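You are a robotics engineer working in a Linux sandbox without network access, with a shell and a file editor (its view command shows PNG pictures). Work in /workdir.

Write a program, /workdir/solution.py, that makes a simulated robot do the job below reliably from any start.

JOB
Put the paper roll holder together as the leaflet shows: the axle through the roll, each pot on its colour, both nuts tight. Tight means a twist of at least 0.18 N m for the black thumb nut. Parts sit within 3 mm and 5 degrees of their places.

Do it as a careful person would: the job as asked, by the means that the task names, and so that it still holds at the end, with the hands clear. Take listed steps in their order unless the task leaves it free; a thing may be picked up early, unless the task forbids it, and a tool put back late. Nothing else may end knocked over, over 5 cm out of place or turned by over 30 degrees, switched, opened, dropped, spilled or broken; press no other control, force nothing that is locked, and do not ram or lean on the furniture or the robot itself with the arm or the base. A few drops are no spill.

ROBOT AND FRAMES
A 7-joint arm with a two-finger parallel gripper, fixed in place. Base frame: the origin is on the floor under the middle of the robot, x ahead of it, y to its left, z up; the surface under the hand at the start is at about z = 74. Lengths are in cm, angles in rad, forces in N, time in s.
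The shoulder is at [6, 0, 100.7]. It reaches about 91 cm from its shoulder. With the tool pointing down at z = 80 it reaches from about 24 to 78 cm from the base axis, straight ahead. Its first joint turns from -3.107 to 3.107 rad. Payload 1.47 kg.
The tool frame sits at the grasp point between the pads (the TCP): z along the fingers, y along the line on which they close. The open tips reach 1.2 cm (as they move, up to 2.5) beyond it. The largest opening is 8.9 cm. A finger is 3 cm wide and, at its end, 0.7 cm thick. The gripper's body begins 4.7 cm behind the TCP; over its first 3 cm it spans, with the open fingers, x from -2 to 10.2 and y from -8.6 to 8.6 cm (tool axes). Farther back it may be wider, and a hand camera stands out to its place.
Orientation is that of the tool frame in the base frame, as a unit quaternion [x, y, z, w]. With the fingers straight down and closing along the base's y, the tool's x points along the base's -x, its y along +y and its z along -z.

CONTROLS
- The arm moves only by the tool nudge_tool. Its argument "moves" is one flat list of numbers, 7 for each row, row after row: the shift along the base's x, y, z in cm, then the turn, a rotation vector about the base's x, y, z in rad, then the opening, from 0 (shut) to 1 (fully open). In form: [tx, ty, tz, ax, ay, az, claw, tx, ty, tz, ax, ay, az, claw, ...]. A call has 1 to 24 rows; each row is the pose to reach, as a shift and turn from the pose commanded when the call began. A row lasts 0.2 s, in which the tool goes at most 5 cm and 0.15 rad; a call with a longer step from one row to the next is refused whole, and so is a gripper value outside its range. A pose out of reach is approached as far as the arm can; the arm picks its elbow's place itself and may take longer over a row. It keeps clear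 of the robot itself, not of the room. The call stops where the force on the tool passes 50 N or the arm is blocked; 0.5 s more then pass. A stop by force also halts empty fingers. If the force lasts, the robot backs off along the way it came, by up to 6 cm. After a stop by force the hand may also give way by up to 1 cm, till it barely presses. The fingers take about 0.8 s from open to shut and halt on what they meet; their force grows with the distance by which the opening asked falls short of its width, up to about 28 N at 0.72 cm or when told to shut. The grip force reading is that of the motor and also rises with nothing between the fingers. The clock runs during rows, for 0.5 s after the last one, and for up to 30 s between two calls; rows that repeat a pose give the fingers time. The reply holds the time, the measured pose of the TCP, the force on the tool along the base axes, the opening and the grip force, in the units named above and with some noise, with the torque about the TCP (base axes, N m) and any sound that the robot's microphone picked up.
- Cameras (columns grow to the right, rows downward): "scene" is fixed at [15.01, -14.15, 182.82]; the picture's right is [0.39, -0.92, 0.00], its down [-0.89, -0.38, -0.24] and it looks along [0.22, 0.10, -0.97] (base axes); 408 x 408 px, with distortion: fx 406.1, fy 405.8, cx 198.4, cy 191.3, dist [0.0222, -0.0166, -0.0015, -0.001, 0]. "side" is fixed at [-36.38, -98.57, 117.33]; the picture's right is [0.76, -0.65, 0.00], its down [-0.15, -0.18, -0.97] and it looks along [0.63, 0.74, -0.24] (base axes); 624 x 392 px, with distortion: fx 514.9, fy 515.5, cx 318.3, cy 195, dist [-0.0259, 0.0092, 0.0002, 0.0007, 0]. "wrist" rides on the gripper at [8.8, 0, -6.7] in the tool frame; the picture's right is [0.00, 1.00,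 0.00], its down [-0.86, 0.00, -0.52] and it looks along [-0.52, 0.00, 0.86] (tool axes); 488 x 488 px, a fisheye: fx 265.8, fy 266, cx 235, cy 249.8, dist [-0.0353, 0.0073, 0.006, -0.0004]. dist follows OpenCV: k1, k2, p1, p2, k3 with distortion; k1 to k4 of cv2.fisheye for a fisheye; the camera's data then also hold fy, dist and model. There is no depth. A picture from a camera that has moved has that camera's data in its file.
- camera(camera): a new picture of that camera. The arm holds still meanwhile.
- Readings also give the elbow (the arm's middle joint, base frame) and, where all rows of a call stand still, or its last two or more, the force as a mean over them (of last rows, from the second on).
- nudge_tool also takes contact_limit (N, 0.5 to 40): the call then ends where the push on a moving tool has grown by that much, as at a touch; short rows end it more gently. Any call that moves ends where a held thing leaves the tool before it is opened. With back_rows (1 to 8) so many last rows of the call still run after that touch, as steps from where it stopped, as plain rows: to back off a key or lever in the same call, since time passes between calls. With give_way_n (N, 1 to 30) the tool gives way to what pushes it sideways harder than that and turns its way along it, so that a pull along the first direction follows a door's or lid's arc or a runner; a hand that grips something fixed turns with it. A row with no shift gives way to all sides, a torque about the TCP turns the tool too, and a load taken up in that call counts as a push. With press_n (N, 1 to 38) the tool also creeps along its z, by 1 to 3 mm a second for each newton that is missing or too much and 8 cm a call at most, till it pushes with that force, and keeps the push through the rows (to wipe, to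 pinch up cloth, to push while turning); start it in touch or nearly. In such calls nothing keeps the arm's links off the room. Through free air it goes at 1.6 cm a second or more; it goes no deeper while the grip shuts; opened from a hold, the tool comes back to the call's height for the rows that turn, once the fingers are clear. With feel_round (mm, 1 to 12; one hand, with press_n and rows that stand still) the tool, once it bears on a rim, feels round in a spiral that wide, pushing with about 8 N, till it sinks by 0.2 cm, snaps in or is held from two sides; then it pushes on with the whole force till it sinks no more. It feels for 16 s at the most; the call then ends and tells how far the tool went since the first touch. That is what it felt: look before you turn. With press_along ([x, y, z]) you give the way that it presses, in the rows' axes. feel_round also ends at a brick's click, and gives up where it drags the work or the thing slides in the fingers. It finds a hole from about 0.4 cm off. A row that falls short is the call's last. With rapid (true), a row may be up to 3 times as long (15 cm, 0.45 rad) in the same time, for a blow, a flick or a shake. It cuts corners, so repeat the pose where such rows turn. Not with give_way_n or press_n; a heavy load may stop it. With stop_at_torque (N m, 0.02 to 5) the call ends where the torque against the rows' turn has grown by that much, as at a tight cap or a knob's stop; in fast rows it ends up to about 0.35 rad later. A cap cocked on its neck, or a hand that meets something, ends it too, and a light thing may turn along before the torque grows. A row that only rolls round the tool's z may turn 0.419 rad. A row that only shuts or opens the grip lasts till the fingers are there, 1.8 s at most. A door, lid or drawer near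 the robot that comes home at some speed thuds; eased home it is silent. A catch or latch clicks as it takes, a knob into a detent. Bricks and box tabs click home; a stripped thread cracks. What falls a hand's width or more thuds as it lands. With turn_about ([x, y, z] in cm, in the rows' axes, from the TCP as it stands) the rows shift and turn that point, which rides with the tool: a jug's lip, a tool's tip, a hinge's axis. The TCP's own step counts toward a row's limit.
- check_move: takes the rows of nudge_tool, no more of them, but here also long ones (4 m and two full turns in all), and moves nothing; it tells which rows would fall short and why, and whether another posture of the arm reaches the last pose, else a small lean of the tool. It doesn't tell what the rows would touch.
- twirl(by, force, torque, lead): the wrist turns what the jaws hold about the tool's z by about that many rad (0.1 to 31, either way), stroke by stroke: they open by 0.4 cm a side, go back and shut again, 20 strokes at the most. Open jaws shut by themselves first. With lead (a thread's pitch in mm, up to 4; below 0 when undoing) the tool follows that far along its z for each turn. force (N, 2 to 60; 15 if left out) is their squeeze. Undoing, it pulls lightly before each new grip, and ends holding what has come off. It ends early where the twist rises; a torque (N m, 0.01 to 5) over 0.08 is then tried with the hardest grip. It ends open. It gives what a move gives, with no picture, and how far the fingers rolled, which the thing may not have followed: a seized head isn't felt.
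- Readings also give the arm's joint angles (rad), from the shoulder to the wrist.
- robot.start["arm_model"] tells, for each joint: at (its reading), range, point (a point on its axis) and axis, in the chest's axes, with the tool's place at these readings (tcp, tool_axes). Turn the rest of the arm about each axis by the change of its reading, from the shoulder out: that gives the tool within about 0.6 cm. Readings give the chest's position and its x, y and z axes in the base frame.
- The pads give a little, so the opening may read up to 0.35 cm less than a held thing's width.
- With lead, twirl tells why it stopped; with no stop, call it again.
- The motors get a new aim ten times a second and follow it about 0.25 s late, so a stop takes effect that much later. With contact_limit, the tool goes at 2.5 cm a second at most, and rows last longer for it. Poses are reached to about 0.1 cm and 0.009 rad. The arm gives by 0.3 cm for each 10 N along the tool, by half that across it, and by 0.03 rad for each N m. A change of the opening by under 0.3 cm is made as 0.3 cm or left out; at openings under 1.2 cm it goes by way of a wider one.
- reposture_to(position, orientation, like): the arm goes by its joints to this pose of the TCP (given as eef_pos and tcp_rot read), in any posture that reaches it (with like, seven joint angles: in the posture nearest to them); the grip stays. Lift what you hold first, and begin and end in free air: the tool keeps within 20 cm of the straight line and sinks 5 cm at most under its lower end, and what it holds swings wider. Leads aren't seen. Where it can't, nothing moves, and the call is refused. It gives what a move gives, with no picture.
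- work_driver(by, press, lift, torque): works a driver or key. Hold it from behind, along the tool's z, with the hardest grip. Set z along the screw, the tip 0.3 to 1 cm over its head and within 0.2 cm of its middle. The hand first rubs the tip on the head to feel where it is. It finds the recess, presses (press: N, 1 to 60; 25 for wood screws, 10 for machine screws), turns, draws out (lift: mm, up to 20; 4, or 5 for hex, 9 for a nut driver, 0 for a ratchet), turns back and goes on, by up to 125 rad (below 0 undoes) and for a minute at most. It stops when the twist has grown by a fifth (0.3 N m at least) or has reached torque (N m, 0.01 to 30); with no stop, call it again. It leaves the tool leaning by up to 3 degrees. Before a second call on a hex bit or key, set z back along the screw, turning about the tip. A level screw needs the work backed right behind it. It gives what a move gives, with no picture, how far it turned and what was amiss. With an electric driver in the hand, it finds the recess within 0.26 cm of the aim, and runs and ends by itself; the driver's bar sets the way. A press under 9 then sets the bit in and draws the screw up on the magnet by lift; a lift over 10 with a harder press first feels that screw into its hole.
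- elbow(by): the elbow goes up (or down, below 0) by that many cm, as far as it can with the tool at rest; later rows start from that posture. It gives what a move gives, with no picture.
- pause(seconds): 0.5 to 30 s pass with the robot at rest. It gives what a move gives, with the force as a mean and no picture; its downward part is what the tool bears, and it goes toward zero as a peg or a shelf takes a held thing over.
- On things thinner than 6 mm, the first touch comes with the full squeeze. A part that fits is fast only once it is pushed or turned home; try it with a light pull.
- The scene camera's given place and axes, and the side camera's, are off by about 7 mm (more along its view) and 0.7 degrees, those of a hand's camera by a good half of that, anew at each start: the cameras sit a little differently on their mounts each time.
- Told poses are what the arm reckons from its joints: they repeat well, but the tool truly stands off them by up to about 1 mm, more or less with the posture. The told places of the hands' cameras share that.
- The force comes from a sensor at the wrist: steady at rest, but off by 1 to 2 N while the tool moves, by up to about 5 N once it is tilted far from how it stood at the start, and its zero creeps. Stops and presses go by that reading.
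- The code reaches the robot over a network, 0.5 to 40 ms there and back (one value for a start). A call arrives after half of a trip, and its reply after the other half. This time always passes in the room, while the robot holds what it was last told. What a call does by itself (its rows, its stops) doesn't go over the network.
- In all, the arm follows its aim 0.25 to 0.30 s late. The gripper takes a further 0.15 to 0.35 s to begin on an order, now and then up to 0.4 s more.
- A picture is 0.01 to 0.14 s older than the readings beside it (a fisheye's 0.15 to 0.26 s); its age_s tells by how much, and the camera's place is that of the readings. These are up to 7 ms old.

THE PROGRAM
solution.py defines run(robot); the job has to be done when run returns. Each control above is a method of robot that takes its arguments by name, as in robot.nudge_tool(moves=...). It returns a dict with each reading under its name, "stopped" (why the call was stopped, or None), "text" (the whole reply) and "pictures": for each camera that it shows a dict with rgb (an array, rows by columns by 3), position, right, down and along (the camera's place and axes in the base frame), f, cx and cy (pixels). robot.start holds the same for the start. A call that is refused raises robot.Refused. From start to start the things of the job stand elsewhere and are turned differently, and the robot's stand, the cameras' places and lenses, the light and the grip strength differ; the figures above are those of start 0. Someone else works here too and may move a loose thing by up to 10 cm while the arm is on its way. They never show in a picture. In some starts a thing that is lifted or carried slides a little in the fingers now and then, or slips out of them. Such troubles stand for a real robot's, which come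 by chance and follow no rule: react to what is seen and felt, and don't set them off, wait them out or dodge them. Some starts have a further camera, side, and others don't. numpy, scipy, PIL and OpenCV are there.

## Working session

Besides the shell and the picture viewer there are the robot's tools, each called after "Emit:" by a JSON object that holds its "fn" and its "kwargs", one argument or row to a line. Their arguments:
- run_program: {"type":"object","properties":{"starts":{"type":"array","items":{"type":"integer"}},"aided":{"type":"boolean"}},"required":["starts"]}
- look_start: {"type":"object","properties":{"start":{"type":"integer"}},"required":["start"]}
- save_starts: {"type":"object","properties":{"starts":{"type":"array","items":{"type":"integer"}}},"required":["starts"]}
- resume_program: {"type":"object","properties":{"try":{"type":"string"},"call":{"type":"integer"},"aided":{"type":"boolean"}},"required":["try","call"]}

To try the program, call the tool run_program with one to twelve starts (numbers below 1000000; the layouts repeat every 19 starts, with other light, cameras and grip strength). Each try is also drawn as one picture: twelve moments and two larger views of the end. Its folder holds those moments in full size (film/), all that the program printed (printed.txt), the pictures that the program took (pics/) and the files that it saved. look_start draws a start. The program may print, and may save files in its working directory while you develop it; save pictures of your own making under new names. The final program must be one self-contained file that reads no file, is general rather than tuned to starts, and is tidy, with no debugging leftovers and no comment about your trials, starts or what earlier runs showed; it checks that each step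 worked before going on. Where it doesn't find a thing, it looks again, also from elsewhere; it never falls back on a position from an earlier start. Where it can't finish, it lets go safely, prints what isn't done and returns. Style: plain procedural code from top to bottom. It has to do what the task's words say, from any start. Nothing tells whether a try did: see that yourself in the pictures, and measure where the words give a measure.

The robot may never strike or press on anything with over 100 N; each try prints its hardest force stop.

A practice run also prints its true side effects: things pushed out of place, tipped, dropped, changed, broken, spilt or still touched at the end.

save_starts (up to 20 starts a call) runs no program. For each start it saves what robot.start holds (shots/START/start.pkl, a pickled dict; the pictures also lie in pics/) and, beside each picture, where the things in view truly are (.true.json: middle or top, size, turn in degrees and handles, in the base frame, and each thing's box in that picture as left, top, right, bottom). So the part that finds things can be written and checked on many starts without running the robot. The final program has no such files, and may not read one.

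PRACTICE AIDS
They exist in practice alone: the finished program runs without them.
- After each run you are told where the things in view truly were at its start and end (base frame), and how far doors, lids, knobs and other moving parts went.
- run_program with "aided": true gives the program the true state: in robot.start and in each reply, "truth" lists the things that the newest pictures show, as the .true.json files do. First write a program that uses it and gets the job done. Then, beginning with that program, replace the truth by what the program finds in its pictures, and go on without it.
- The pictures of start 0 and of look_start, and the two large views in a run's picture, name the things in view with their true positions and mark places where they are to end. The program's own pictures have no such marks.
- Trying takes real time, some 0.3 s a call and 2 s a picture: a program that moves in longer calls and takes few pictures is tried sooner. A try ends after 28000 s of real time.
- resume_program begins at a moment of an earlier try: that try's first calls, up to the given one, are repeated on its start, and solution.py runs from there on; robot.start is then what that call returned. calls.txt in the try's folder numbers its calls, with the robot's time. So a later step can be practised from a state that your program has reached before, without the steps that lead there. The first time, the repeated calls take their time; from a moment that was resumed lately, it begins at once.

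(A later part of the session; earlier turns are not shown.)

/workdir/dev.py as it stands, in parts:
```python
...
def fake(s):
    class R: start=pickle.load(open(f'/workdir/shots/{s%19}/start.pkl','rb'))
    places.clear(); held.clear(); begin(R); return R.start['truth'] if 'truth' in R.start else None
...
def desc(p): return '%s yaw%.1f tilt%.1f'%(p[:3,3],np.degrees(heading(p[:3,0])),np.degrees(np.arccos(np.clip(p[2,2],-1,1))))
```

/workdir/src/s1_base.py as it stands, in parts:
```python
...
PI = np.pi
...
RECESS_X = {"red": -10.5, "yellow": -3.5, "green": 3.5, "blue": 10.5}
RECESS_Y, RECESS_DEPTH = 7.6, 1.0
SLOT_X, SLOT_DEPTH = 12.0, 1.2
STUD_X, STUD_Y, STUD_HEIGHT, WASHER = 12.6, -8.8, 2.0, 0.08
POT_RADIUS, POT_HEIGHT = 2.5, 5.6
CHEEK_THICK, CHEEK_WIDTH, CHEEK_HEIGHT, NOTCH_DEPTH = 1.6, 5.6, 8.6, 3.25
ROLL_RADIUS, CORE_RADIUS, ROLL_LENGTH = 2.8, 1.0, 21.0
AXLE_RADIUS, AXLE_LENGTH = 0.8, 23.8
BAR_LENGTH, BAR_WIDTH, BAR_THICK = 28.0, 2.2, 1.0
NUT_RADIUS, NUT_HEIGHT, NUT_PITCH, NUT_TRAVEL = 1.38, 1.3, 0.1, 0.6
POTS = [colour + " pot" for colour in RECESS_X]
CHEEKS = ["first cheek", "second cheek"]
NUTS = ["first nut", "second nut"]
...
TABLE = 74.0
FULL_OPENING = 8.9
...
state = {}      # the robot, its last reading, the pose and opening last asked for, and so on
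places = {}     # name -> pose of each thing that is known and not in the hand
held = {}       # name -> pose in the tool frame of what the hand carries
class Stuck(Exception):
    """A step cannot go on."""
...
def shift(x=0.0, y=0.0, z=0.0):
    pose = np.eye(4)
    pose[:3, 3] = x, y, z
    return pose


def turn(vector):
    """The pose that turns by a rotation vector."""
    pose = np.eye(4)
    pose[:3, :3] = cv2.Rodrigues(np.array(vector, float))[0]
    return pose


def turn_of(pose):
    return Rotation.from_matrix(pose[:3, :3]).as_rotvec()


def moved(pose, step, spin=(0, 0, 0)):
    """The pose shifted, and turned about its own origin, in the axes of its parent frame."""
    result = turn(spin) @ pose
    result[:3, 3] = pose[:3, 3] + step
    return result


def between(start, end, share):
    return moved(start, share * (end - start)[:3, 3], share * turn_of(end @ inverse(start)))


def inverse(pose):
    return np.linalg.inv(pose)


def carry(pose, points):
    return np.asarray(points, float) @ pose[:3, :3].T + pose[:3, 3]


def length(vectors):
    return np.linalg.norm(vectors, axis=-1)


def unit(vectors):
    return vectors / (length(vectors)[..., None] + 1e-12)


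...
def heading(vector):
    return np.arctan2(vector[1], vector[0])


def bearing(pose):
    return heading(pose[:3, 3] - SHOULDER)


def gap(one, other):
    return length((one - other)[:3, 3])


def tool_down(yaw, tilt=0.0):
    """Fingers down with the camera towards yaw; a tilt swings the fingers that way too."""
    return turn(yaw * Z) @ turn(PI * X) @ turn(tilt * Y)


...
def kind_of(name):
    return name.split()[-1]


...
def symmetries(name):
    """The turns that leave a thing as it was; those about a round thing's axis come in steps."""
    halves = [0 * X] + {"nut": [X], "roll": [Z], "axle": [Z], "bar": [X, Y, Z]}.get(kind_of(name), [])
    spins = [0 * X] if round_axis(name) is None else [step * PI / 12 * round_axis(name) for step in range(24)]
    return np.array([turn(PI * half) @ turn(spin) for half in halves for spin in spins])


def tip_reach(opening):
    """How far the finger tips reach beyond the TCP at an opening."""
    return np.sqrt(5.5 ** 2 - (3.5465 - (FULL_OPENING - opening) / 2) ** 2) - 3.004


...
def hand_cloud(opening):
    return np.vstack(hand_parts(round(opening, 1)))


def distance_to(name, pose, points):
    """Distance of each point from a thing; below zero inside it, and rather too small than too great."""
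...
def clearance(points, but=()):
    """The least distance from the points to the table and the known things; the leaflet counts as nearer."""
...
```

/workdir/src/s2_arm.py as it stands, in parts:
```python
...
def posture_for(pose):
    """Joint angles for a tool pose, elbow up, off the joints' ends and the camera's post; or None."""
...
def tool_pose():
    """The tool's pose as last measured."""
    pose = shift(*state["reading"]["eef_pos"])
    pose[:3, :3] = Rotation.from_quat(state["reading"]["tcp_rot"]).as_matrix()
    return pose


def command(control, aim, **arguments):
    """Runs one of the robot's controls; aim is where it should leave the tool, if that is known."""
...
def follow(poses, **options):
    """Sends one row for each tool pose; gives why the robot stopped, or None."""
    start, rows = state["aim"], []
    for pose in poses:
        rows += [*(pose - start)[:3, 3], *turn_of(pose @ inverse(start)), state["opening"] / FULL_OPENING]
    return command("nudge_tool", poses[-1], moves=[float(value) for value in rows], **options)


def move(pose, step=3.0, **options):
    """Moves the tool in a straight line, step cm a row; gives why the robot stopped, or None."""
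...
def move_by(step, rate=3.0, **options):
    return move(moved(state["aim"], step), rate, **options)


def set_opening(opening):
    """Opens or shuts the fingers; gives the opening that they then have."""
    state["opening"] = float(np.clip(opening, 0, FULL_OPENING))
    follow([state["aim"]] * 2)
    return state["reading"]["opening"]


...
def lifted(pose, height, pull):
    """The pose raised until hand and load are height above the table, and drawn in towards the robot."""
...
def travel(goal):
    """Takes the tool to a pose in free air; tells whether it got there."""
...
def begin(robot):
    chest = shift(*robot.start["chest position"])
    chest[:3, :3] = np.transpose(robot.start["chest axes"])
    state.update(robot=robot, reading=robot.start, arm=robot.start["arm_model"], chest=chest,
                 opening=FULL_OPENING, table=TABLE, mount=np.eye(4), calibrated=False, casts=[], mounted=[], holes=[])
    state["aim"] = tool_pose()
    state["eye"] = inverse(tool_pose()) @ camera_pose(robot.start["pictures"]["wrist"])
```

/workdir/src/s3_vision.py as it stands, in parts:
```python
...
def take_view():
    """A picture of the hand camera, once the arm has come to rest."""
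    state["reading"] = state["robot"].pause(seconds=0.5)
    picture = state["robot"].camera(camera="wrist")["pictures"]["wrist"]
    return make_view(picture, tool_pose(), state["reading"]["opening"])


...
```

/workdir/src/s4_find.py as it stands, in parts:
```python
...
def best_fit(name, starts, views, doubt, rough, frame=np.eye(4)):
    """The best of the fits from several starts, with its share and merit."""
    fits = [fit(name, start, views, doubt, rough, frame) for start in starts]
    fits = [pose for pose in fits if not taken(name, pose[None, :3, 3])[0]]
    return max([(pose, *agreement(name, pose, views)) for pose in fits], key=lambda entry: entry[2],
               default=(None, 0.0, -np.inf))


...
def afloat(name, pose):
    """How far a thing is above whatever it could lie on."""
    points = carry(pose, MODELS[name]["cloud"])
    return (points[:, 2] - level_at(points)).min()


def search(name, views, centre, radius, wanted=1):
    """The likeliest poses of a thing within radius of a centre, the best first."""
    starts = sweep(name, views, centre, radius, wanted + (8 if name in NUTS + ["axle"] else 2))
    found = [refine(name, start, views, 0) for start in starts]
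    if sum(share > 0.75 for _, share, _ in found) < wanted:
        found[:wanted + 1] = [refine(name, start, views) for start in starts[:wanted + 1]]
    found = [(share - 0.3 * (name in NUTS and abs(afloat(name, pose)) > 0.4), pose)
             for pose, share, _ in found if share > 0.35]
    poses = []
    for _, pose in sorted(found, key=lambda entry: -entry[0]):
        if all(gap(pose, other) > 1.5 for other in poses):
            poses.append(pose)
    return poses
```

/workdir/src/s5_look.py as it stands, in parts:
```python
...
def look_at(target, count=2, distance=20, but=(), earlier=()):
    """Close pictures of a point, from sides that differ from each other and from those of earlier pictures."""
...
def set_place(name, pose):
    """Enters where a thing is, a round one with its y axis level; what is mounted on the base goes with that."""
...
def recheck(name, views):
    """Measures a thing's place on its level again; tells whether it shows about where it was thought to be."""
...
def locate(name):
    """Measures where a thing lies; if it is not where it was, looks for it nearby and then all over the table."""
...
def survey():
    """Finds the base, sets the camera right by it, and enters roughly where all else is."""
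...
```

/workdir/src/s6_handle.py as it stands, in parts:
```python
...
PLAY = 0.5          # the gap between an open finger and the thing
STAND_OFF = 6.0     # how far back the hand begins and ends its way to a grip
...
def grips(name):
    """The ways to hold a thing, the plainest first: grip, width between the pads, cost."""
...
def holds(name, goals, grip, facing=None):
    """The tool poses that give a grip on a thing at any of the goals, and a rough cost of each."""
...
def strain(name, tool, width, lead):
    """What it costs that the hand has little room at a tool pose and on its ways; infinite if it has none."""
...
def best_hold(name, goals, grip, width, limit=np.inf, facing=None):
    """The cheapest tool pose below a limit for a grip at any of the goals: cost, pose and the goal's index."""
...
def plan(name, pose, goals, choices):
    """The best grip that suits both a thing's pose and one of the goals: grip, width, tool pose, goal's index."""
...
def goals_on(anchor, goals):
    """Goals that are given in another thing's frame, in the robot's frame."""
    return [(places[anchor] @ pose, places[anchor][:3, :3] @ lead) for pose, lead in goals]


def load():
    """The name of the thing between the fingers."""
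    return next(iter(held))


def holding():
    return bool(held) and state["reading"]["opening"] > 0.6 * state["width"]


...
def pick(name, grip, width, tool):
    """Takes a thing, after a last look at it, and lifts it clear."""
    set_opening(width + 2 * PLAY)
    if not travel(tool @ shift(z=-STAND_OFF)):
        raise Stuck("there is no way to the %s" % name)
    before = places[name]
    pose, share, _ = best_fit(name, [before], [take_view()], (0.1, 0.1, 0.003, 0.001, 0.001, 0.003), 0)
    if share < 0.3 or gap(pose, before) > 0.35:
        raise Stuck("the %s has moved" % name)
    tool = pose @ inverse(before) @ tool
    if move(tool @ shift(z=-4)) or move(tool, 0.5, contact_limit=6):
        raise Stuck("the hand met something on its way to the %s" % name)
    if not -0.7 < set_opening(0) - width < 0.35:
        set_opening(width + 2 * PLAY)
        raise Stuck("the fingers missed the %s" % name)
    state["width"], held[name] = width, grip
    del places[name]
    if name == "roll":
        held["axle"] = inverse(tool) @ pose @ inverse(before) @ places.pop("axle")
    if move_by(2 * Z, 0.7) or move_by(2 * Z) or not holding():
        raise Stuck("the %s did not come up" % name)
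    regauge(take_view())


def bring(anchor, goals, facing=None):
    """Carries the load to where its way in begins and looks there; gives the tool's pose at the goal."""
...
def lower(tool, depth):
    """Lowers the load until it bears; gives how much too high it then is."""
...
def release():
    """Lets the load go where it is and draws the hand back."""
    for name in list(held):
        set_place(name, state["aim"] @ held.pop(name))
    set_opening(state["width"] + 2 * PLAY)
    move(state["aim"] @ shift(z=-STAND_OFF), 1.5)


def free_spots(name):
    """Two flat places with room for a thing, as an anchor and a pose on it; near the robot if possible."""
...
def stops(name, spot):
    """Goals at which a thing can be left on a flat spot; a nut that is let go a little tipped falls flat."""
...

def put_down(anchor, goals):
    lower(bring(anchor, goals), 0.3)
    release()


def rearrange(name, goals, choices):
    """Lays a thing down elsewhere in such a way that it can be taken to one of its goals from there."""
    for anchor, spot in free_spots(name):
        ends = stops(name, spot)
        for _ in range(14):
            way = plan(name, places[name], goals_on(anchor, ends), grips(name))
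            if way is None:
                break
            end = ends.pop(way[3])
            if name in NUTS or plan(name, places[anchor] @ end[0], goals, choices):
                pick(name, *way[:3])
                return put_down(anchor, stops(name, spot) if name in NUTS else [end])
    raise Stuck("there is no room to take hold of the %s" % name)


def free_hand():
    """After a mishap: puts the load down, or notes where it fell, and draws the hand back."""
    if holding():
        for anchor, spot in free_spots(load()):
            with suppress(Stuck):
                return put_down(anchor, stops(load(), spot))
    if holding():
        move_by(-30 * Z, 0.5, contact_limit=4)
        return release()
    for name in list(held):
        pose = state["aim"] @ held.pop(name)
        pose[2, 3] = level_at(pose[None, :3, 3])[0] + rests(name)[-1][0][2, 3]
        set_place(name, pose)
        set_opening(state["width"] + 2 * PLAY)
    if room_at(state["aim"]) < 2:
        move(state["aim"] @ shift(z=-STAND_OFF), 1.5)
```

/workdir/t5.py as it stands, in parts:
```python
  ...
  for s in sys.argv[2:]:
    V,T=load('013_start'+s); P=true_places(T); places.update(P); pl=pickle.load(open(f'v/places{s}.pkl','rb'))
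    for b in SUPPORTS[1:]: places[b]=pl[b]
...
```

```bash
cd /workdir; cat > src/s7_job.py <<'EOF'


# ---------------------------------------------------------------- the steps of the leaflet
# Each step looks at how its part lies, does the next thing that is needed, and tells
# whether it found the part finished.

# How far above its seat a part is brought, and how deep its seat is from there.
WAYS_IN = {"pot": (0, RECESS_DEPTH), "cheek": (0, SLOT_DEPTH), "roll": (0, NOTCH_DEPTH + 0.4),
           "bar": (0.65, STUD_HEIGHT - WASHER - 0.65), "nut": (NUT_TRAVEL, 0.32)}
SAG = CORE_RADIUS - AXLE_RADIUS


def seats(name):
    """The free places on the base where a part belongs."""
    kind = kind_of(name)
    axle = CHEEK_HEIGHT - SLOT_DEPTH - NOTCH_DEPTH + AXLE_RADIUS
    poses = {
        "pot": [shift(x, RECESS_Y, POT_HEIGHT / 2 - RECESS_DEPTH) for colour, x in RECESS_X.items() if colour in name],
        "cheek": [turn(half * Z) @ shift(-SLOT_X, 0, CHEEK_HEIGHT / 2 - SLOT_DEPTH) for half in (0, PI)],
        "axle": [shift(z=axle)],
        "roll": [shift(z=axle - SAG)],
        "bar": [shift(0, STUD_Y, WASHER + BAR_THICK / 2)],
        "nut": [shift(x, STUD_Y, WASHER + BAR_THICK + NUT_HEIGHT / 2) for x in (-STUD_X, STUD_X)],
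    }[kind]
    twins = [places[other] for other in state["mounted"] if kind_of(other) == kind]
    return [pose for pose in poses if all(gap(places["base"] @ pose, twin) > 2 for twin in twins)]


def goals_for(name):
    above, depth = WAYS_IN[kind_of(name)]
    return [(moved(seat, above * Z), (depth + 2.5) * Z) for seat in seats(name)]


def seat_under(name, within=(0.3, 0.3, 0.3)):
    """The seat in which a part sits, true within so much along the base's axes; None if it sits in none."""
    pose = inverse(places["base"]) @ places[name]
    for seat in seats(name):
        twist = min(length(turn_of(inverse(seat @ way) @ pose)) for way in symmetries(name))
        if twist < 0.16 and length((pose - seat)[:3, 3] / within) < 1:
            return seat
    return None


def take(name, anchor, goals, choices):
    """Picks a part up in a grip that suits a goal. If there is none, it only lays it down better and tells so."""
    ends = goals_on(anchor, goals)
    way = plan(name, places[name], ends, choices)
    if way is None:
        rearrange(name, ends, choices)
    else:
        pick(name, *way[:3])
    return way is not None


def sink(tool, within=0.3):
    """Lowers the load into its seat and feels round for that if it bears too soon; else lifts it again."""
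    hover, depth = state["aim"], WAYS_IN[kind_of(load())][1]
    if within < lower(tool, depth) < depth + 0.4:
        follow([state["aim"]] * 3, press_n=12, feel_round=3, press_along=[0, 0, -1])
    if holding() and tool_pose()[2, 3] - tool[2, 3] < within:
        return True
    move_by((hover - state["aim"])[2, 3] * Z, 0.5)
    return False


def mount(name):
    """Sets a pot, a cheek or the bar into its seat."""
    locate(name)
    if seat_under(name) is not None:
        return True
    if take(name, "base", goals_for(name), grips(name)):
        if not any(sink(bring("base", goals_for(name))) for _ in range(3)):
            raise Stuck("the %s does not go into its seat" % name)
        release()
    return False


def axle_in(roll, views, reach):
    """The axle's pose in a roll, by the ends that stick out; None if none shows."""
    starts = [moved(roll @ shift(x), -SAG * Z) for x in np.arange(-reach, reach + 0.1, 0.3)]
    pose, _, merit = best_fit("axle", starts, views, (1, 0.1, 0.1, 0.001, 0.003, 0.003), 0, roll)
    return pose if merit > 2 else None


def axle_offset():
    """How far along the roll the axle's middle is from the roll's; infinite unless it lies in the core."""
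    pose = inverse(places["roll"]) @ places["axle"]
    return pose[0, 3] if length(pose[1:3, 3]) < 0.7 and abs(pose[0, 0]) > 0.99 else np.inf


def find_axle():
    """Measures where the axle is, in the roll or outside it."""
    if "axle" not in places or state["threaded"]:
        views = []
        for side in (-1, 1):
            views += look_at(carry(places["roll"], side * AXLE_LENGTH / 2 * X), 1, 18, ["axle"])
        recheck("roll", views)
        pose = axle_in(places["roll"], views, 12)
        if pose is not None:
            return set_place("axle", pose)
    state["threaded"] = False
    return locate("axle")


def feed_axle():
    """Leads the axle half way into the roll."""
    goals = [(turn(half * Z) @ shift(0.2 - ROLL_LENGTH / 2), -14.2 * np.cos(half) * X) for half in (0, PI)]
    if not take("axle", "roll", goals, grips("axle")):
        return False
    for y, z in ((0, 0), (0, 0.2), (0, -0.2), (0.2, 0), (-0.2, 0), (0, 0.4), (0, -0.4)):
        tool = bring("roll", goals)
        hover, roll = state["aim"], places["roll"]
        aside = roll[:3, :3] @ (0, y, z)
        stopped = move(moved(hover, aside)) or move(moved(between(hover, tool, 0.27), aside), 0.3, contact_limit=2.5)
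        if not stopped and recheck("roll", [take_view()]) and gap(roll, places["roll"]) < 0.5:
            if not move(tool, 0.8, contact_limit=4):
                state["threaded"] = True
                release()
                return True
        if not holding():
            break
        move(hover, 1.0)
    raise Stuck("the axle does not go into the roll")


def push_axle():
    """Pushes the axle to the middle of the roll with a corner of the shut fingers."""
    offset = axle_offset()
    end = places["roll"] @ turn((offset > 0) * PI * Z) @ shift(-AXLE_LENGTH / 2, 0, -SAG - 0.1)
    lead = -(abs(offset) + 1.5) * end[:3, 0]
    for pitch, way in product((0, 0.25, 0.5), (1, -1)):
        tool = end @ tool_down((way < 0) * PI, way * pitch) @ shift(-1.5 * way, 0, -tip_reach(0))
        if strain("axle", tool, 0, lead) < np.inf:
            set_opening(0)
            if travel(moved(tool, lead + 4 * Z)) and not move(moved(tool, lead), 0.5, contact_limit=5):
                move(tool, 0.5, contact_limit=5)
                move_by(0.6 * unit(lead))
                places["axle"] = moved(places["axle"], abs(offset) * end[:3, 0])
                state["threaded"] = True
                move_by(6 * Z)
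                return
    raise Stuck("there is no way to push the axle in")


def hang_roll():
    """Lowers the held roll so that the axle's ends go into the cheeks, and slides it to the middle."""
    for _ in range(3):
        tool = bring("base", goals_for("roll"))
        view = take_view()
        axle = axle_in(view["tool"] @ held["roll"], [view], 1.2)
        if axle is not None:
            held["axle"] = inverse(view["tool"]) @ axle
        aside = (inverse(places["base"]) @ tool @ held["axle"])[0, 3] * places["base"][:3, 0]
        if axle is None or length(aside) > 0.7:
            break
        if not move_by(-aside) and sink(moved(tool, -aside)):
            move_by(SAG * Z)
            move_by(aside, 0.15, contact_limit=4)
            move_by(-SAG * Z, 0.1, contact_limit=3)
            return release()
    raise Stuck("the axle does not go into the cheeks")


def mount_roll(name):
    """Puts the axle through the roll and hangs both in the cheeks."""
    locate(name)
    find_axle()
    offset = abs(axle_offset())
    if seat_under(name, (0.9, 0.35, 0.35)) is not None and seat_under("axle", (0.6, 0.35, 0.35)) is not None:
        state["mounted"].append("axle")
        return True
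    if offset < 0.45:
        if take(name, "base", goals_for(name), grips(name)):
            hang_roll()
    elif offset < ROLL_LENGTH / 2 + 1 or feed_axle():
        push_axle()
    return False


def free_turn(spot):
    """The tool's pose over a spot with the last joint at zero, and the widest free range of that joint."""
    tool = shift(*spot) @ tool_down(bearing(shift(*spot)))
    joints = posture_for(tool)
    if joints is None:
        raise Stuck("a stud is out of reach")
    tool = tool @ turn(-joints[6] * Z)
    hand = hand_cloud(2 * NUT_RADIUS + 2 * PLAY)
    widest, angles = [0.0], []
    for angle in np.linspace(-2.7, 2.7, 28):
        free = clearance(carry(tool @ turn(angle * Z), hand), NUTS + ["base", "bar"]) > 0.5
        angles = angles + [angle] if free else []
        widest = max(widest, angles, key=len)
    return tool, widest[0], widest[-1]


def roll_to(angle, **options):
    """Turns the tool about its own axis until the last joint has an angle; gives the turn and why it stopped."""
    start, before = state["aim"], state["reading"]["joint angles"][6]
    steps = np.linspace(0, angle - before, int(abs(angle - before) / 0.38) + 2)[1:]
    stopped = follow([start @ turn(step * Z) for step in steps], **options)
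    return state["reading"]["joint angles"][6] - before, stopped


def start_nut(name):
    """Sets the held nut on a stud and turns it until its thread holds against a light pull."""
    goals = goals_for(name)
    which = best_hold(name, goals_on("base", goals), held[name], state["width"])[2] or 0
    for _ in range(3):
        tool, first, last = free_turn(carry(places["base"] @ goals[which][0], 1.5 * Z))
        tool = bring("base", [goals[which]], (tool @ turn(first * Z))[:3, 0])
        if tool[2, 2] > -0.997 or abs(held[name][0, 3]) > 0.3:
            break
        hover, unloaded = state["aim"], state["reading"]["contact_force"][2]
        if sink(tool, 0.2):
            roll_to(last, stop_at_torque=0.12)
            for _ in range(9):
                move_by(0.05 * Z)
                if state["reading"]["contact_force"][2] < unloaded - 2:
                    move_by(-0.08 * Z)
                    return set_place(name, state["aim"] @ held.pop(name))
            move_by((hover - state["aim"])[2, 3] * Z, 0.5)
    raise Stuck("the %s does not catch the thread" % name)


def screw_down(name):
    """Runs the nut between the fingers down its stud, stroke by stroke, and tightens it."""
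    _, first, last = free_turn(state["aim"][:3, 3] - NUT_TRAVEL * Z)
    turned, total, stopped = 0.0, 0.0, None
    while not stopped and total < 3 * PI * NUT_TRAVEL / NUT_PITCH:
        set_opening(2 * NUT_RADIUS + 2 * PLAY)
        move_by(-turned * NUT_PITCH / (2 * PI) * Z, contact_limit=3)
        if roll_to(first)[1] or set_opening(0) < NUT_RADIUS:
            break
        turned, stopped = roll_to(last, stop_at_torque=0.12)
        total += max(turned, 1)
    for torque in (0.27, 0.22, 0.19) if stopped else ():
        set_opening(2 * NUT_RADIUS + 2 * PLAY)
        roll_to((first + last) / 2)
        command("twirl", None, by=1.2, lead=10 * NUT_PITCH, torque=torque)
        if "torque asked for" in state["reading"]["text"]:
            state["tight"].append(name)
            break
    set_opening(2 * NUT_RADIUS + 2 * PLAY)
    move_by(STAND_OFF * Z, 1.5)


def mount_nut(name):
    """Screws a nut onto a stud until it is tight."""
    locate(name)
    if name in state["tight"] and seat_under(name) is not None:
        return True
    straight = grips(name)[:1]
    seat = seat_under(name, (0.5, 0.5, NUT_TRAVEL + 0.1))
    if seat is not None:
        height = straight[0][0][2, 3] + places[name][2, 3]
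        tool, first, last = free_turn([*(places["base"] @ seat)[:2, 3], height])
        tool = tool @ turn((first + last) / 2 * Z)
        set_opening(2 * NUT_RADIUS + 2 * PLAY)
        if not travel(moved(tool, STAND_OFF * Z)) or move(tool, 0.5, contact_limit=5):
            raise Stuck("there is no way to the %s" % name)
    elif take(name, "base", goals_for(name), straight):
        start_nut(name)
    else:
        return False
    screw_down(name)
    return False


def work(names, step):
    """Repeats a step on each of some parts until it is finished; after a mishap the next part has its turn."""
    queue = [name for name in names if name not in state["mounted"]]
    queue.sort(key=lambda name: places[name][2, 2] if name in places else 2)
    for _ in range(10 + 5 * len(queue)):
        if not queue:
            return
        try:
            if step(queue[0]):
                state["mounted"].append(queue.pop(0))
        except (Stuck, state["robot"].Refused) as trouble:
            print("Setback:", trouble)
            free_hand()
            queue.append(queue.pop(0))
    if queue:
        raise Stuck("giving up on the " + " and the ".join(queue))


def inspect():
    """Looks the work over, and strikes from the mounted parts those that no longer show where they were."""
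    views = look_at(places["base"][:3, 3], 3, 30)
    recheck("base", views)
    for name in [name for name in state["mounted"] if name != "axle"]:
        if best_fit(name, [places[name]], views, (0.1, 0.1, 0.1, 0.01, 0.01, 0.01), 0)[1] < 0.35:
            state["mounted"].remove(name)
    if "roll" not in state["mounted"]:
        state["mounted"].remove("axle")


def run(robot):
    begin(robot)
    parts = POTS + CHEEKS + ["axle", "roll", "bar"] + NUTS
    try:
        survey()
        for last in (False, True):
            work(POTS, mount)
            work(CHEEKS, mount)
            work(["roll"], mount_roll)
            work(["bar"], mount)
            work(NUTS, mount_nut)
            if not last:
                inspect()
    except (Stuck, robot.Refused) as trouble:
        print("Stopped:", trouble)
        free_hand()
    move(lifted(state["aim"], 20, 8))
    missing = [name for name in parts if name not in state["mounted"]]
    print("Not done: " + ", ".join(missing) if missing else "The paper roll holder is put together.")
EOF
python3 - <<'EOF'
import re
s=open('/workdir/src/s2_arm.py').read()
s=s.replace('''opening=FULL_OPENING, table=TABLE, mount=np.eye(4), calibrated=False, casts=[], mounted=[], holes=[])''','''opening=FULL_OPENING, table=TABLE, mount=np.eye(4), calibrated=False, casts=[],
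                 mounted=[], holes=[], misses=[], homes={}, threaded=False, tight=[])''')
open('/workdir/src/s2_arm.py','w').write(s)
s=open('/workdir/src/s4_find.py').read()
s=s.replace('''    found = [(share - 0.3 * (name in NUTS and abs(afloat(name, pose)) > 0.4), pose)
             for pose, share, _ in found if share > 0.35]''','''    found = [(share - 0.3 * (name in NUTS and abs(afloat(name, pose)) > 0.4)
              - 0.2 * sum(gap(pose, miss) < 2 for miss in state["misses"]), pose)
             for pose, share, _ in found if share > 0.35]''')
open('/workdir/src/s4_find.py','w').write(s)
s=open('/workdir/src/s6_handle.py').read()
s=s.replace('''        set_opening(width + 2 * PLAY)
        raise Stuck("the fingers missed the %s" % name)
    state["width"], held[name] = width, grip
    del places[name]
''','''        set_opening(width + 2 * PLAY)
        if name in NUTS:
            state["misses"].append(places.pop(name))
        raise Stuck("the fingers missed the %s" % name)
    if name in ("roll", "axle", "bar") and "roll board" in places:
        state["homes"].setdefault(name, inverse(places["roll board"]) @ pose)
    state["width"], held[name] = width, grip
    del places[name]
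''')
s=s.replace('''def put_down(anchor, goals):''','''def parking(name):
    """Where a thing can be left for a while, as anchors with goals; a long one goes back to its own rest."""
    homes = [("roll board", [(state["homes"][name], 4 * Z)])] if name in state["homes"] else []
    return homes + [(anchor, stops(name, spot)) for anchor, spot in free_spots(name)]


def put_down(anchor, goals):''')
s=s.replace('''    for anchor, spot in free_spots(name):
        ends = stops(name, spot)
        for _ in range(14):
            way = plan(name, places[name], goals_on(anchor, ends), grips(name))
            if way is None:
                break
            end = ends.pop(way[3])
            if name in NUTS or plan(name, places[anchor] @ end[0], goals, choices):
                pick(name, *way[:3])
                return put_down(anchor, stops(name, spot) if name in NUTS else [end])
''','''    for anchor, ends in parking(name):
        for _ in range(min(len(ends), 14)):
            way = plan(name, places[name], goals_on(anchor, ends), grips(name))
            if way is None:
                break
            if name in NUTS or plan(name, places[anchor] @ ends[way[3]][0], goals, choices):
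                pick(name, *way[:3])
                return put_down(anchor, ends if name in NUTS else [ends[way[3]]])
            del ends[way[3]]
''')
s=s.replace('''        for anchor, spot in free_spots(load()):
            with suppress(Stuck):
                return put_down(anchor, stops(load(), spot))
''','''        for anchor, ends in parking(load()):
            with suppress(Stuck):
                if holding():
                    return put_down(anchor, ends)
''')
open('/workdir/src/s6_handle.py','w').write(s)
EOF
cat > t10.py <<'EOF'
from t5 import *
def tdesc(t): return '%s hd%.0f lean%.0f'%(t[:3,3],np.degrees(heading(t[:3,0])),np.degrees(np.arccos(-t[2,2].clip(-1,1))))
def pick(name,*a): print('      (pick for rearranging)',a[1],tdesc(a[2])); state['n']=name
def put_down(anchor,ends):
    n=state['n']; places[n]=places[anchor]@ends[0][0]; print('      put on',anchor,desc(places[n]))
def planned(n,anchor,goals,ch):
    for k in range(3):
        t0=time.time(); ends=goals_on(anchor,goals); w=plan(n,places[n],ends,ch)
        if w is None:
            print('  ',n,'NO PLAN',desc(places[n]),'%.1fs'%(time.time()-t0))
            try: rearrange(n,ends,ch)
            except Stuck as e: print('   STUCK',e); return None
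            print('      %.1fs'%(time.time()-t0)); continue
        c,t,_=best_hold(n,ends,w[0],w[1])
        print('  ',n,'w',w[1],w[0][:3,3],'take',tdesc(w[2]),'put',tdesc(t),'%.1f %.1fs'%(c,time.time()-t0)); places[n]=ends[w[3]][0]; return w
for s in sys.argv[1:]:
    fake(int(s)); places.update(pickle.load(open(f'v/places{s}.pkl','rb'))); state['table']=places['base'][2,3]-2.3; print('==',s,int(s)%19)
    for n in list(places): set_place(n,places[n])
    state['holes']=[places[n] for n in CHEEKS]
    for n in sorted(POTS,key=lambda n:places[n][2,2])+CHEEKS:
        planned(n,'base',goals_for(n),grips(n)); state['mounted'].append(n)
    goals=[(turn(half*Z)@shift(0.2-ROLL_LENGTH/2),-14.2*np.cos(half)*X) for half in (0,PI)]
    planned('axle','roll',goals,grips('axle')); del places['axle']
    for n in ['roll','bar']+NUTS:
        if n not in places: continue
        planned(n,'base',goals_for(n),grips(n)[:1] if n in NUTS else grips(n)); state['mounted'].append(n)
        if n in NUTS: print('      range',free_turn(places[n][:3,3]+1.5*Z)[1:])
EOF
export OMP_NUM_THREADS=1; python3 - <<'EOF'
from dev import *
fake(0); print(state['arm']['range']); 
for n in ['red pot','first cheek','roll','axle','bar','first nut']: print(n,len(grips(n)),grips(n)[0])
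EOF
time python3 t10.py 21 22 24
```

```text
[[-3.05433, 3.05433], [-2.02458, 2.05949], [-3.05433, 3.05433], [-0.05236, 3.15905], [-3.05433, 3.05433], [-1.65806, 3.10669], [-3.05433, 3.05433]]
red pot 48 (array([[ 1. ,  0. ,  0. ,  0. ],
       [ 0. , -1. ,  0. , -0. ],
       [ 0. , -0. , -1. ,  1.1],
       [ 0. ,  0. ,  0. ,  1. ]]), 5.0, 0.0)
first cheek 338 (array([[ 0.,  1.,  0., -0.],
       [ 1., -0.,  0., -0.],
       [ 0., -0., -1.,  1.],
       [ 0.,  0.,  0.,  1.]]), 1.6, 0.0)
roll 9 (array([[ 1. ,  0. ,  0. , -1.5],
       [ 0. , -1. ,  0. ,  0. ],
       [ 0. , -0. , -1. ,  0.6],
       [ 0. ,  0. ,  0. ,  1. ]]), 5.6, 0.0)
axle 7 (array([[ 0.87,  0.  ,  0.5 ,  2.25],
       [ 0.  , -1.  ,  0.  , -0.  ],
       [ 0.5 , -0.  , -0.87,  2.9 ],
       [ 0.  ,  0.  ,  0.  ,  1.  ]]), 1.6, 0.08)
bar 9 (array([[ 1. ,  0. ,  0. , -2. ],
       [ 0. , -1. ,  0. ,  0. ],
       [ 0. , -0. , -1. ,  1.5],
       [ 0. ,  0. ,  0. ,  1. ]]), 2.2, 0.0)
first nut 78 (array([[ 1. ,  0. ,  0. ,  0. ],
       [ 0. , -1. ,  0. ,  0. ],
       [ 0. , -0. , -1. ,  2.1],
       [ 0. ,  0. ,  0. ,  1. ]]), 2.76, 0.0)
== 21 2
   green pot w 5.0 [-0.69 -0.    1.5 ] take [44.16 37.85 77.56] hd136 lean30 put [27.88 51.93 79.4 ] hd68 lean60 1.1 0.5s
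   blue pot w 5.0 [ 0.  -0.   1.1] take [64.43 30.33 79.53] hd26 lean0 put [32.45 58.4  79.15] hd68 lean0 0.0 0.1s
   red pot w 5.0 [ 0.  -0.   1.1] take [58.96 11.54 79.52] hd12 lean0 put [19.82 41.62 79.15] hd68 lean0 0.0 0.1s
   yellow pot w 5.0 [ 0.  -0.   1.1] take [68.45 22.02 79.8 ] hd23 lean0 put [24.03 47.22 79.15] hd68 lean0 0.0 0.1s
   first cheek w 1.6 [-0. -0.  1.] take [55.35 30.18 79.77] hd44 lean0 put [24.99 35.86 80.36] hd143 lean0 0.1 0.1s
   second cheek w 1.6 [-0. -0.  1.] take [47.44 22.45 79.8 ] hd44 lean0 put [39.42 55.04 80.36] hd-37 lean0 0.1 0.1s
   axle w 1.6 [2.6 0.  1.2] take [12.13 66.93 78.48] hd47 lean0 put [-1.   64.97 79.13] hd46 lean0 0.0 0.1s
   roll w 5.6 [-1.45  0.    0.21] take [ 8.84 75.27 78.52] hd46 lean15 put [33.01 46.52 81.59] hd53 lean15 0.3 0.2s
   bar w 2.2 [-2.   0.   1.5] take [20.29 65.26 78.49] hd46 lean0 put [40.44 41.75 79.01] hd53 lean0 0.0 0.1s
   first nut NO PLAN [47.92 15.39 76.29] yaw141.7 tilt0.0 0.1s
   STUCK there is no room to take hold of the first nut
      range (0.0, 0.0)
   second nut NO PLAN [48.7  55.98 75.3 ] yaw44.6 tilt56.6 0.0s
   STUCK there is no room to take hold of the second nut
      range (0.0, 0.0)
== 22 3
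   red pot w 5.0 [ 0.  -0.   1.1] take [ 42.48 -35.68  79.64] hd-39 lean0 put [54.02 21.81 79.16] hd29 lean0 0.0 0.1s
   green pot w 5.0 [ 0.  -0.   1.1] take [ 40.62 -22.66  79.98] hd-38 lean0 put [53.89  7.81 79.15] hd14 lean0 0.0 0.1s
   yellow pot w 5.0 [ 0.  -0.   1.1] take [ 50.81 -34.2   79.62] hd-30 lean0 put [53.95 14.81 79.15] hd44 lean0 0.0 0.1s
   blue pot w 5.0 [ 0.  -0.   1.1] take [ 52.2  -23.13  79.68] hd-32 lean0 put [53.82  0.81 79.14] hd44 lean0 0.0 0.1s
   first cheek w 1.6 [-0. -0.  1.] take [ 36.61 -16.14  79.92] hd-1 lean0 put [46.44 23.38 80.37] hd-1 lean0 0.0 0.1s
   second cheek w 1.6 [ 0. -0.  1.] take [ 47.6  -16.51  79.84] hd179 lean0 put [46.21 -0.62 80.36] hd-1 lean0 0.0 0.1s
   axle w 1.6 [2.6 0.  1.2] take [40.33 42.94 78.46] hd1 lean0 put [29.75 50.71 79.17] hd1 lean0 0.1 0.1s
   roll w 5.6 [-1.5  0.   0.6] take [44.15 50.99 78.58] hd1 lean0 put [46.34 12.88 81.62] hd89 lean0 0.1 0.1s
   bar w 2.2 [-2.   0.   1.5] take [44.97 35.79 78.56] hd1 lean0 put [37.54 13.47 79.02] hd89 lean0 0.1 0.1s
   first nut w 2.76 [0.  0.  2.1] take [ 28.73 -18.66  78.69] hd-36 lean0 put [37.4  -1.13 80.71] hd-1 lean0 0.0 0.1s
      range (np.float64(-2.7), np.float64(2.7))
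   second nut NO PLAN [ 25.86 -11.19  75.31] yaw178.2 tilt106.8 0.0sTraceback (most recent call last):
  File "/workdir/t10.py", line 26, in <module>
    planned(n,'base',goals_for(n),grips(n)[:1] if n in NUTS else grips(n)); state['mounted'].append(n)
    ~~~~~~~^^^^^^^^^^^^^^^^^^^^^^^^^^^^^^^^^^^^^^^^^^^^^^^^^^^^^^^^^^^^^^^
  File "/workdir/t10.py", line 11, in planned
    try: rearrange(n,ends,ch)
         ~~~~~~~~~^^^^^^^^^^^
  File "/workdir/src/s6_handle.py", line 241, in rearrange
    pick(name, *way[:3])
    ~~~~^^^^^^^^^^^^^^^^
  File "/workdir/src/s6_handle.py", line 127, in pick
    set_opening(width + 2 * PLAY)
    ~~~~~~~~~~~^^^^^^^^^^^^^^^^^^
  File "/workdir/src/s2_arm.py", line 101, in set_opening
    follow([state["aim"]] * 2)
    ~~~~~~^^^^^^^^^^^^^^^^^^^^
  File "/workdir/src/s2_arm.py", line 79, in follow
    return command("nudge_tool", poses[-1], moves=[float(value) for value in rows], **options)
  File "/workdir/src/s2_arm.py", line 66, in command
    reading = getattr(state["robot"], control)(**arguments)
              ~~~~~~~^^^^^^^^^^^^^^^^^^^^^^^^^
AttributeError: type object 'R' has no attribute 'nudge_tool'

real	0m12.940s
user	0m12.814s
sys	0m0.120s
```

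```bash
cd /workdir; export OMP_NUM_THREADS=1; sed -i 's/^def planned/import dev; dev.pick=pick; dev.put_down=put_down\ndef planned/' t10.py; python3 - <<'EOF'
from t5 import *
s='22'
fake(int(s)); places.update(pickle.load(open(f'v/places{s}.pkl','rb'))); state['table']=places['base'][2,3]-2.3
for n in list(places): set_place(n,places[n]); print(n,desc(places[n]))
g,w,c=grips('axle')[0]
goals=goals_on('roll',[(turn(half*Z)@shift(0.2-ROLL_LENGTH/2),-14.2*np.cos(half)*X) for half in (0,PI)])
for G in ([(places['axle'],5*Z)],goals):
    tools,costs=holds('axle',G,g)
    for i in costs.argsort()[:4]:
        t=tools[i]; lead=G[i//48][1]
        hand=carry(t,hand_cloud(2.6))
        print(t[:3,3],costs[i],strain('axle',t,w,lead),{n:round(distance_to(n,places[n],hand).min(),2) for n in places if distance_to(n,places[n],hand).min()<1},[posture_for(p) for p in (t,t@shift(z=-6),moved(t,lead))])
s='21'
fake(int(s)); places.update(pickle.load(open(f'v/places{s}.pkl','rb'))); state['table']=places['base'][2,3]-2.3
for n in list(places): set_place(n,places[n]); print(n,desc(places[n]))
EOF
```

```text
base [46.31 11.38 76.27] yaw-90.5 tilt0.1
bar [42.97 35.75 77.06] yaw1.1 tilt0.0
roll [42.65 50.96 77.98] yaw1.1 tilt0.0
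roll board [42.85 43.76 75.77] yaw1.1 tilt0.0
parts board [ 41.33 -23.8   75.85] yaw-1.9 tilt0.0
axle [42.93 42.99 77.26] yaw1.3 tilt0.0
red pot [ 42.48 -35.68  78.54] yaw65.8 tilt0.0
yellow pot [ 50.81 -34.2   78.52] yaw-75.5 tilt0.0
green pot [ 40.62 -22.66  78.88] yaw-158.5 tilt0.0
blue pot [ 52.21 -23.13  78.58] yaw-151.7 tilt0.0
first cheek [ 36.61 -16.14  78.92] yaw-91.3 tilt0.0
second cheek [ 47.6  -16.51  78.84] yaw-90.9 tilt0.0
first nut [ 28.73 -18.66  76.59] yaw-50.8 tilt0.0
second nut [ 25.86 -11.19  75.31] yaw178.2 tilt106.8
[39.53 42.92 78.65] 0.5686812744195643 inf {'roll board': np.float64(-0.02), 'axle': np.float64(0.5)} [array([ 0.99,  0.42,  0.  ,  2.13, -1.03,  0.5 ,  1.87]), array([ 1.06,  0.26,  0.  ,  2.2 , -0.89,  0.59,  1.77]), array([ 1.  ,  0.31,  0.  ,  2.14, -0.89,  0.56,  1.72])]
[46.33 43.07 78.65] 0.6842701694585152 inf {'roll board': np.float64(-0.02), 'axle': np.float64(0.5)} [array([ 0.69,  0.99,  0.  ,  1.06,  0.32,  1.51, -2.56]), array([ 0.66,  1.11,  0.  ,  0.71,  0.31,  1.75, -2.52]), array([ 0.69,  0.93,  0.  ,  1.03,  0.31,  1.6 , -2.53])]
[39.52 43.28 78.6 ] 1.1328586494138624 inf {'roll': np.float64(-0.18), 'roll board': np.float64(-0.49), 'axle': np.float64(0.5)} [array([ 1.09,  0.52,  0.  ,  1.95, -0.85,  0.82,  1.63]), array([ 1.16,  0.42,  0.  ,  1.95, -0.75,  0.93,  1.58]), array([ 1.1 ,  0.42,  0.  ,  1.95, -0.78,  0.89,  1.54])]
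[39.54 42.56 78.6 ] 1.1523277853846179 inf {'roll board': np.float64(-0.49), 'axle': np.float64(0.5)} [array([ 0.87,  0.4 ,  0.  ,  2.2 , -1.52,  0.23,  2.38]), array([ 0.91,  0.19,  0.  ,  2.35, -1.29,  0.26,  2.17]), array([ 0.88,  0.26,  0.  ,  2.26, -1.23,  0.25,  2.08])]
[49.55 51.1  79.36] 0.5663394815634437 inf {'roll': np.float64(-1.5), 'roll board': np.float64(0.69)} [array([ 0.95,  0.73,  0.  ,  1.62, -0.78,  0.61,  1.54]), array([ 1.  ,  0.58,  0.  ,  1.7 , -0.72,  0.68,  1.51]), array([ 0.8 ,  1.07,  0.  ,  1.05, -0.56,  0.72,  1.15])]
[28.95 50.69 79.36] 0.5865311095096211 0.0 {'roll': np.float64(0.66), 'roll board': np.float64(0.69)} [array([ 1.28,  0.48,  0.  ,  2.  , -0.86,  0.68,  1.94]), array([ 1.35,  0.35,  0.  ,  2.03, -0.76,  0.78,  1.88]), array([ 1.57,  0.42,  0.  ,  2.06, -0.77,  0.8 ,  2.14])]
[35.75 50.82 79.36] 0.6686206889279954 inf {'roll': np.float64(-1.5), 'roll board': np.float64(0.69)} [array([ 0.89,  0.88,  0.  ,  1.25,  0.4 ,  1.38, -2.42]), array([ 0.85,  0.91,  0.  ,  1.04,  0.38,  1.56, -2.39]), array([ 1.1 ,  0.61,  0.  ,  1.73,  0.51,  1.12, -2.37])]
[56.35 51.23 79.37] 0.6853164501766073 inf {'roll': np.float64(0.66), 'roll board': np.float64(0.7)} [None, None, None]
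base [32.21 45.44 76.26] yaw53.0 tilt0.1
leaflet [55.38 65.27 73.96] yaw44.3 tilt0.0
bar [18.91 63.81 76.99] yaw46.4 tilt0.0
roll [ 7.91 74.3  77.94] yaw46.3 tilt0.0
roll board [13.09 69.29 75.83] yaw46.5 tilt0.0
parts board [56.26 20.56 75.81] yaw44.3 tilt0.0
axle [13.91 68.82 77.28] yaw46.7 tilt0.0
red pot [58.96 11.54 78.42] yaw-108.0 tilt0.0
yellow pot [68.45 22.02 78.7 ] yaw82.5 tilt0.0
green pot [45.13 36.9  76.6 ] yaw135.7 tilt90.0
blue pot [64.43 30.33 78.43] yaw85.8 tilt0.0
first cheek [55.35 30.18 78.77] yaw-46.4 tilt0.0
second cheek [47.44 22.45 78.8 ] yaw-45.7 tilt0.0
first nut [47.92 15.39 76.29] yaw141.7 tilt0.0
second nut [48.7  55.98 75.3 ] yaw44.6 tilt56.6
```

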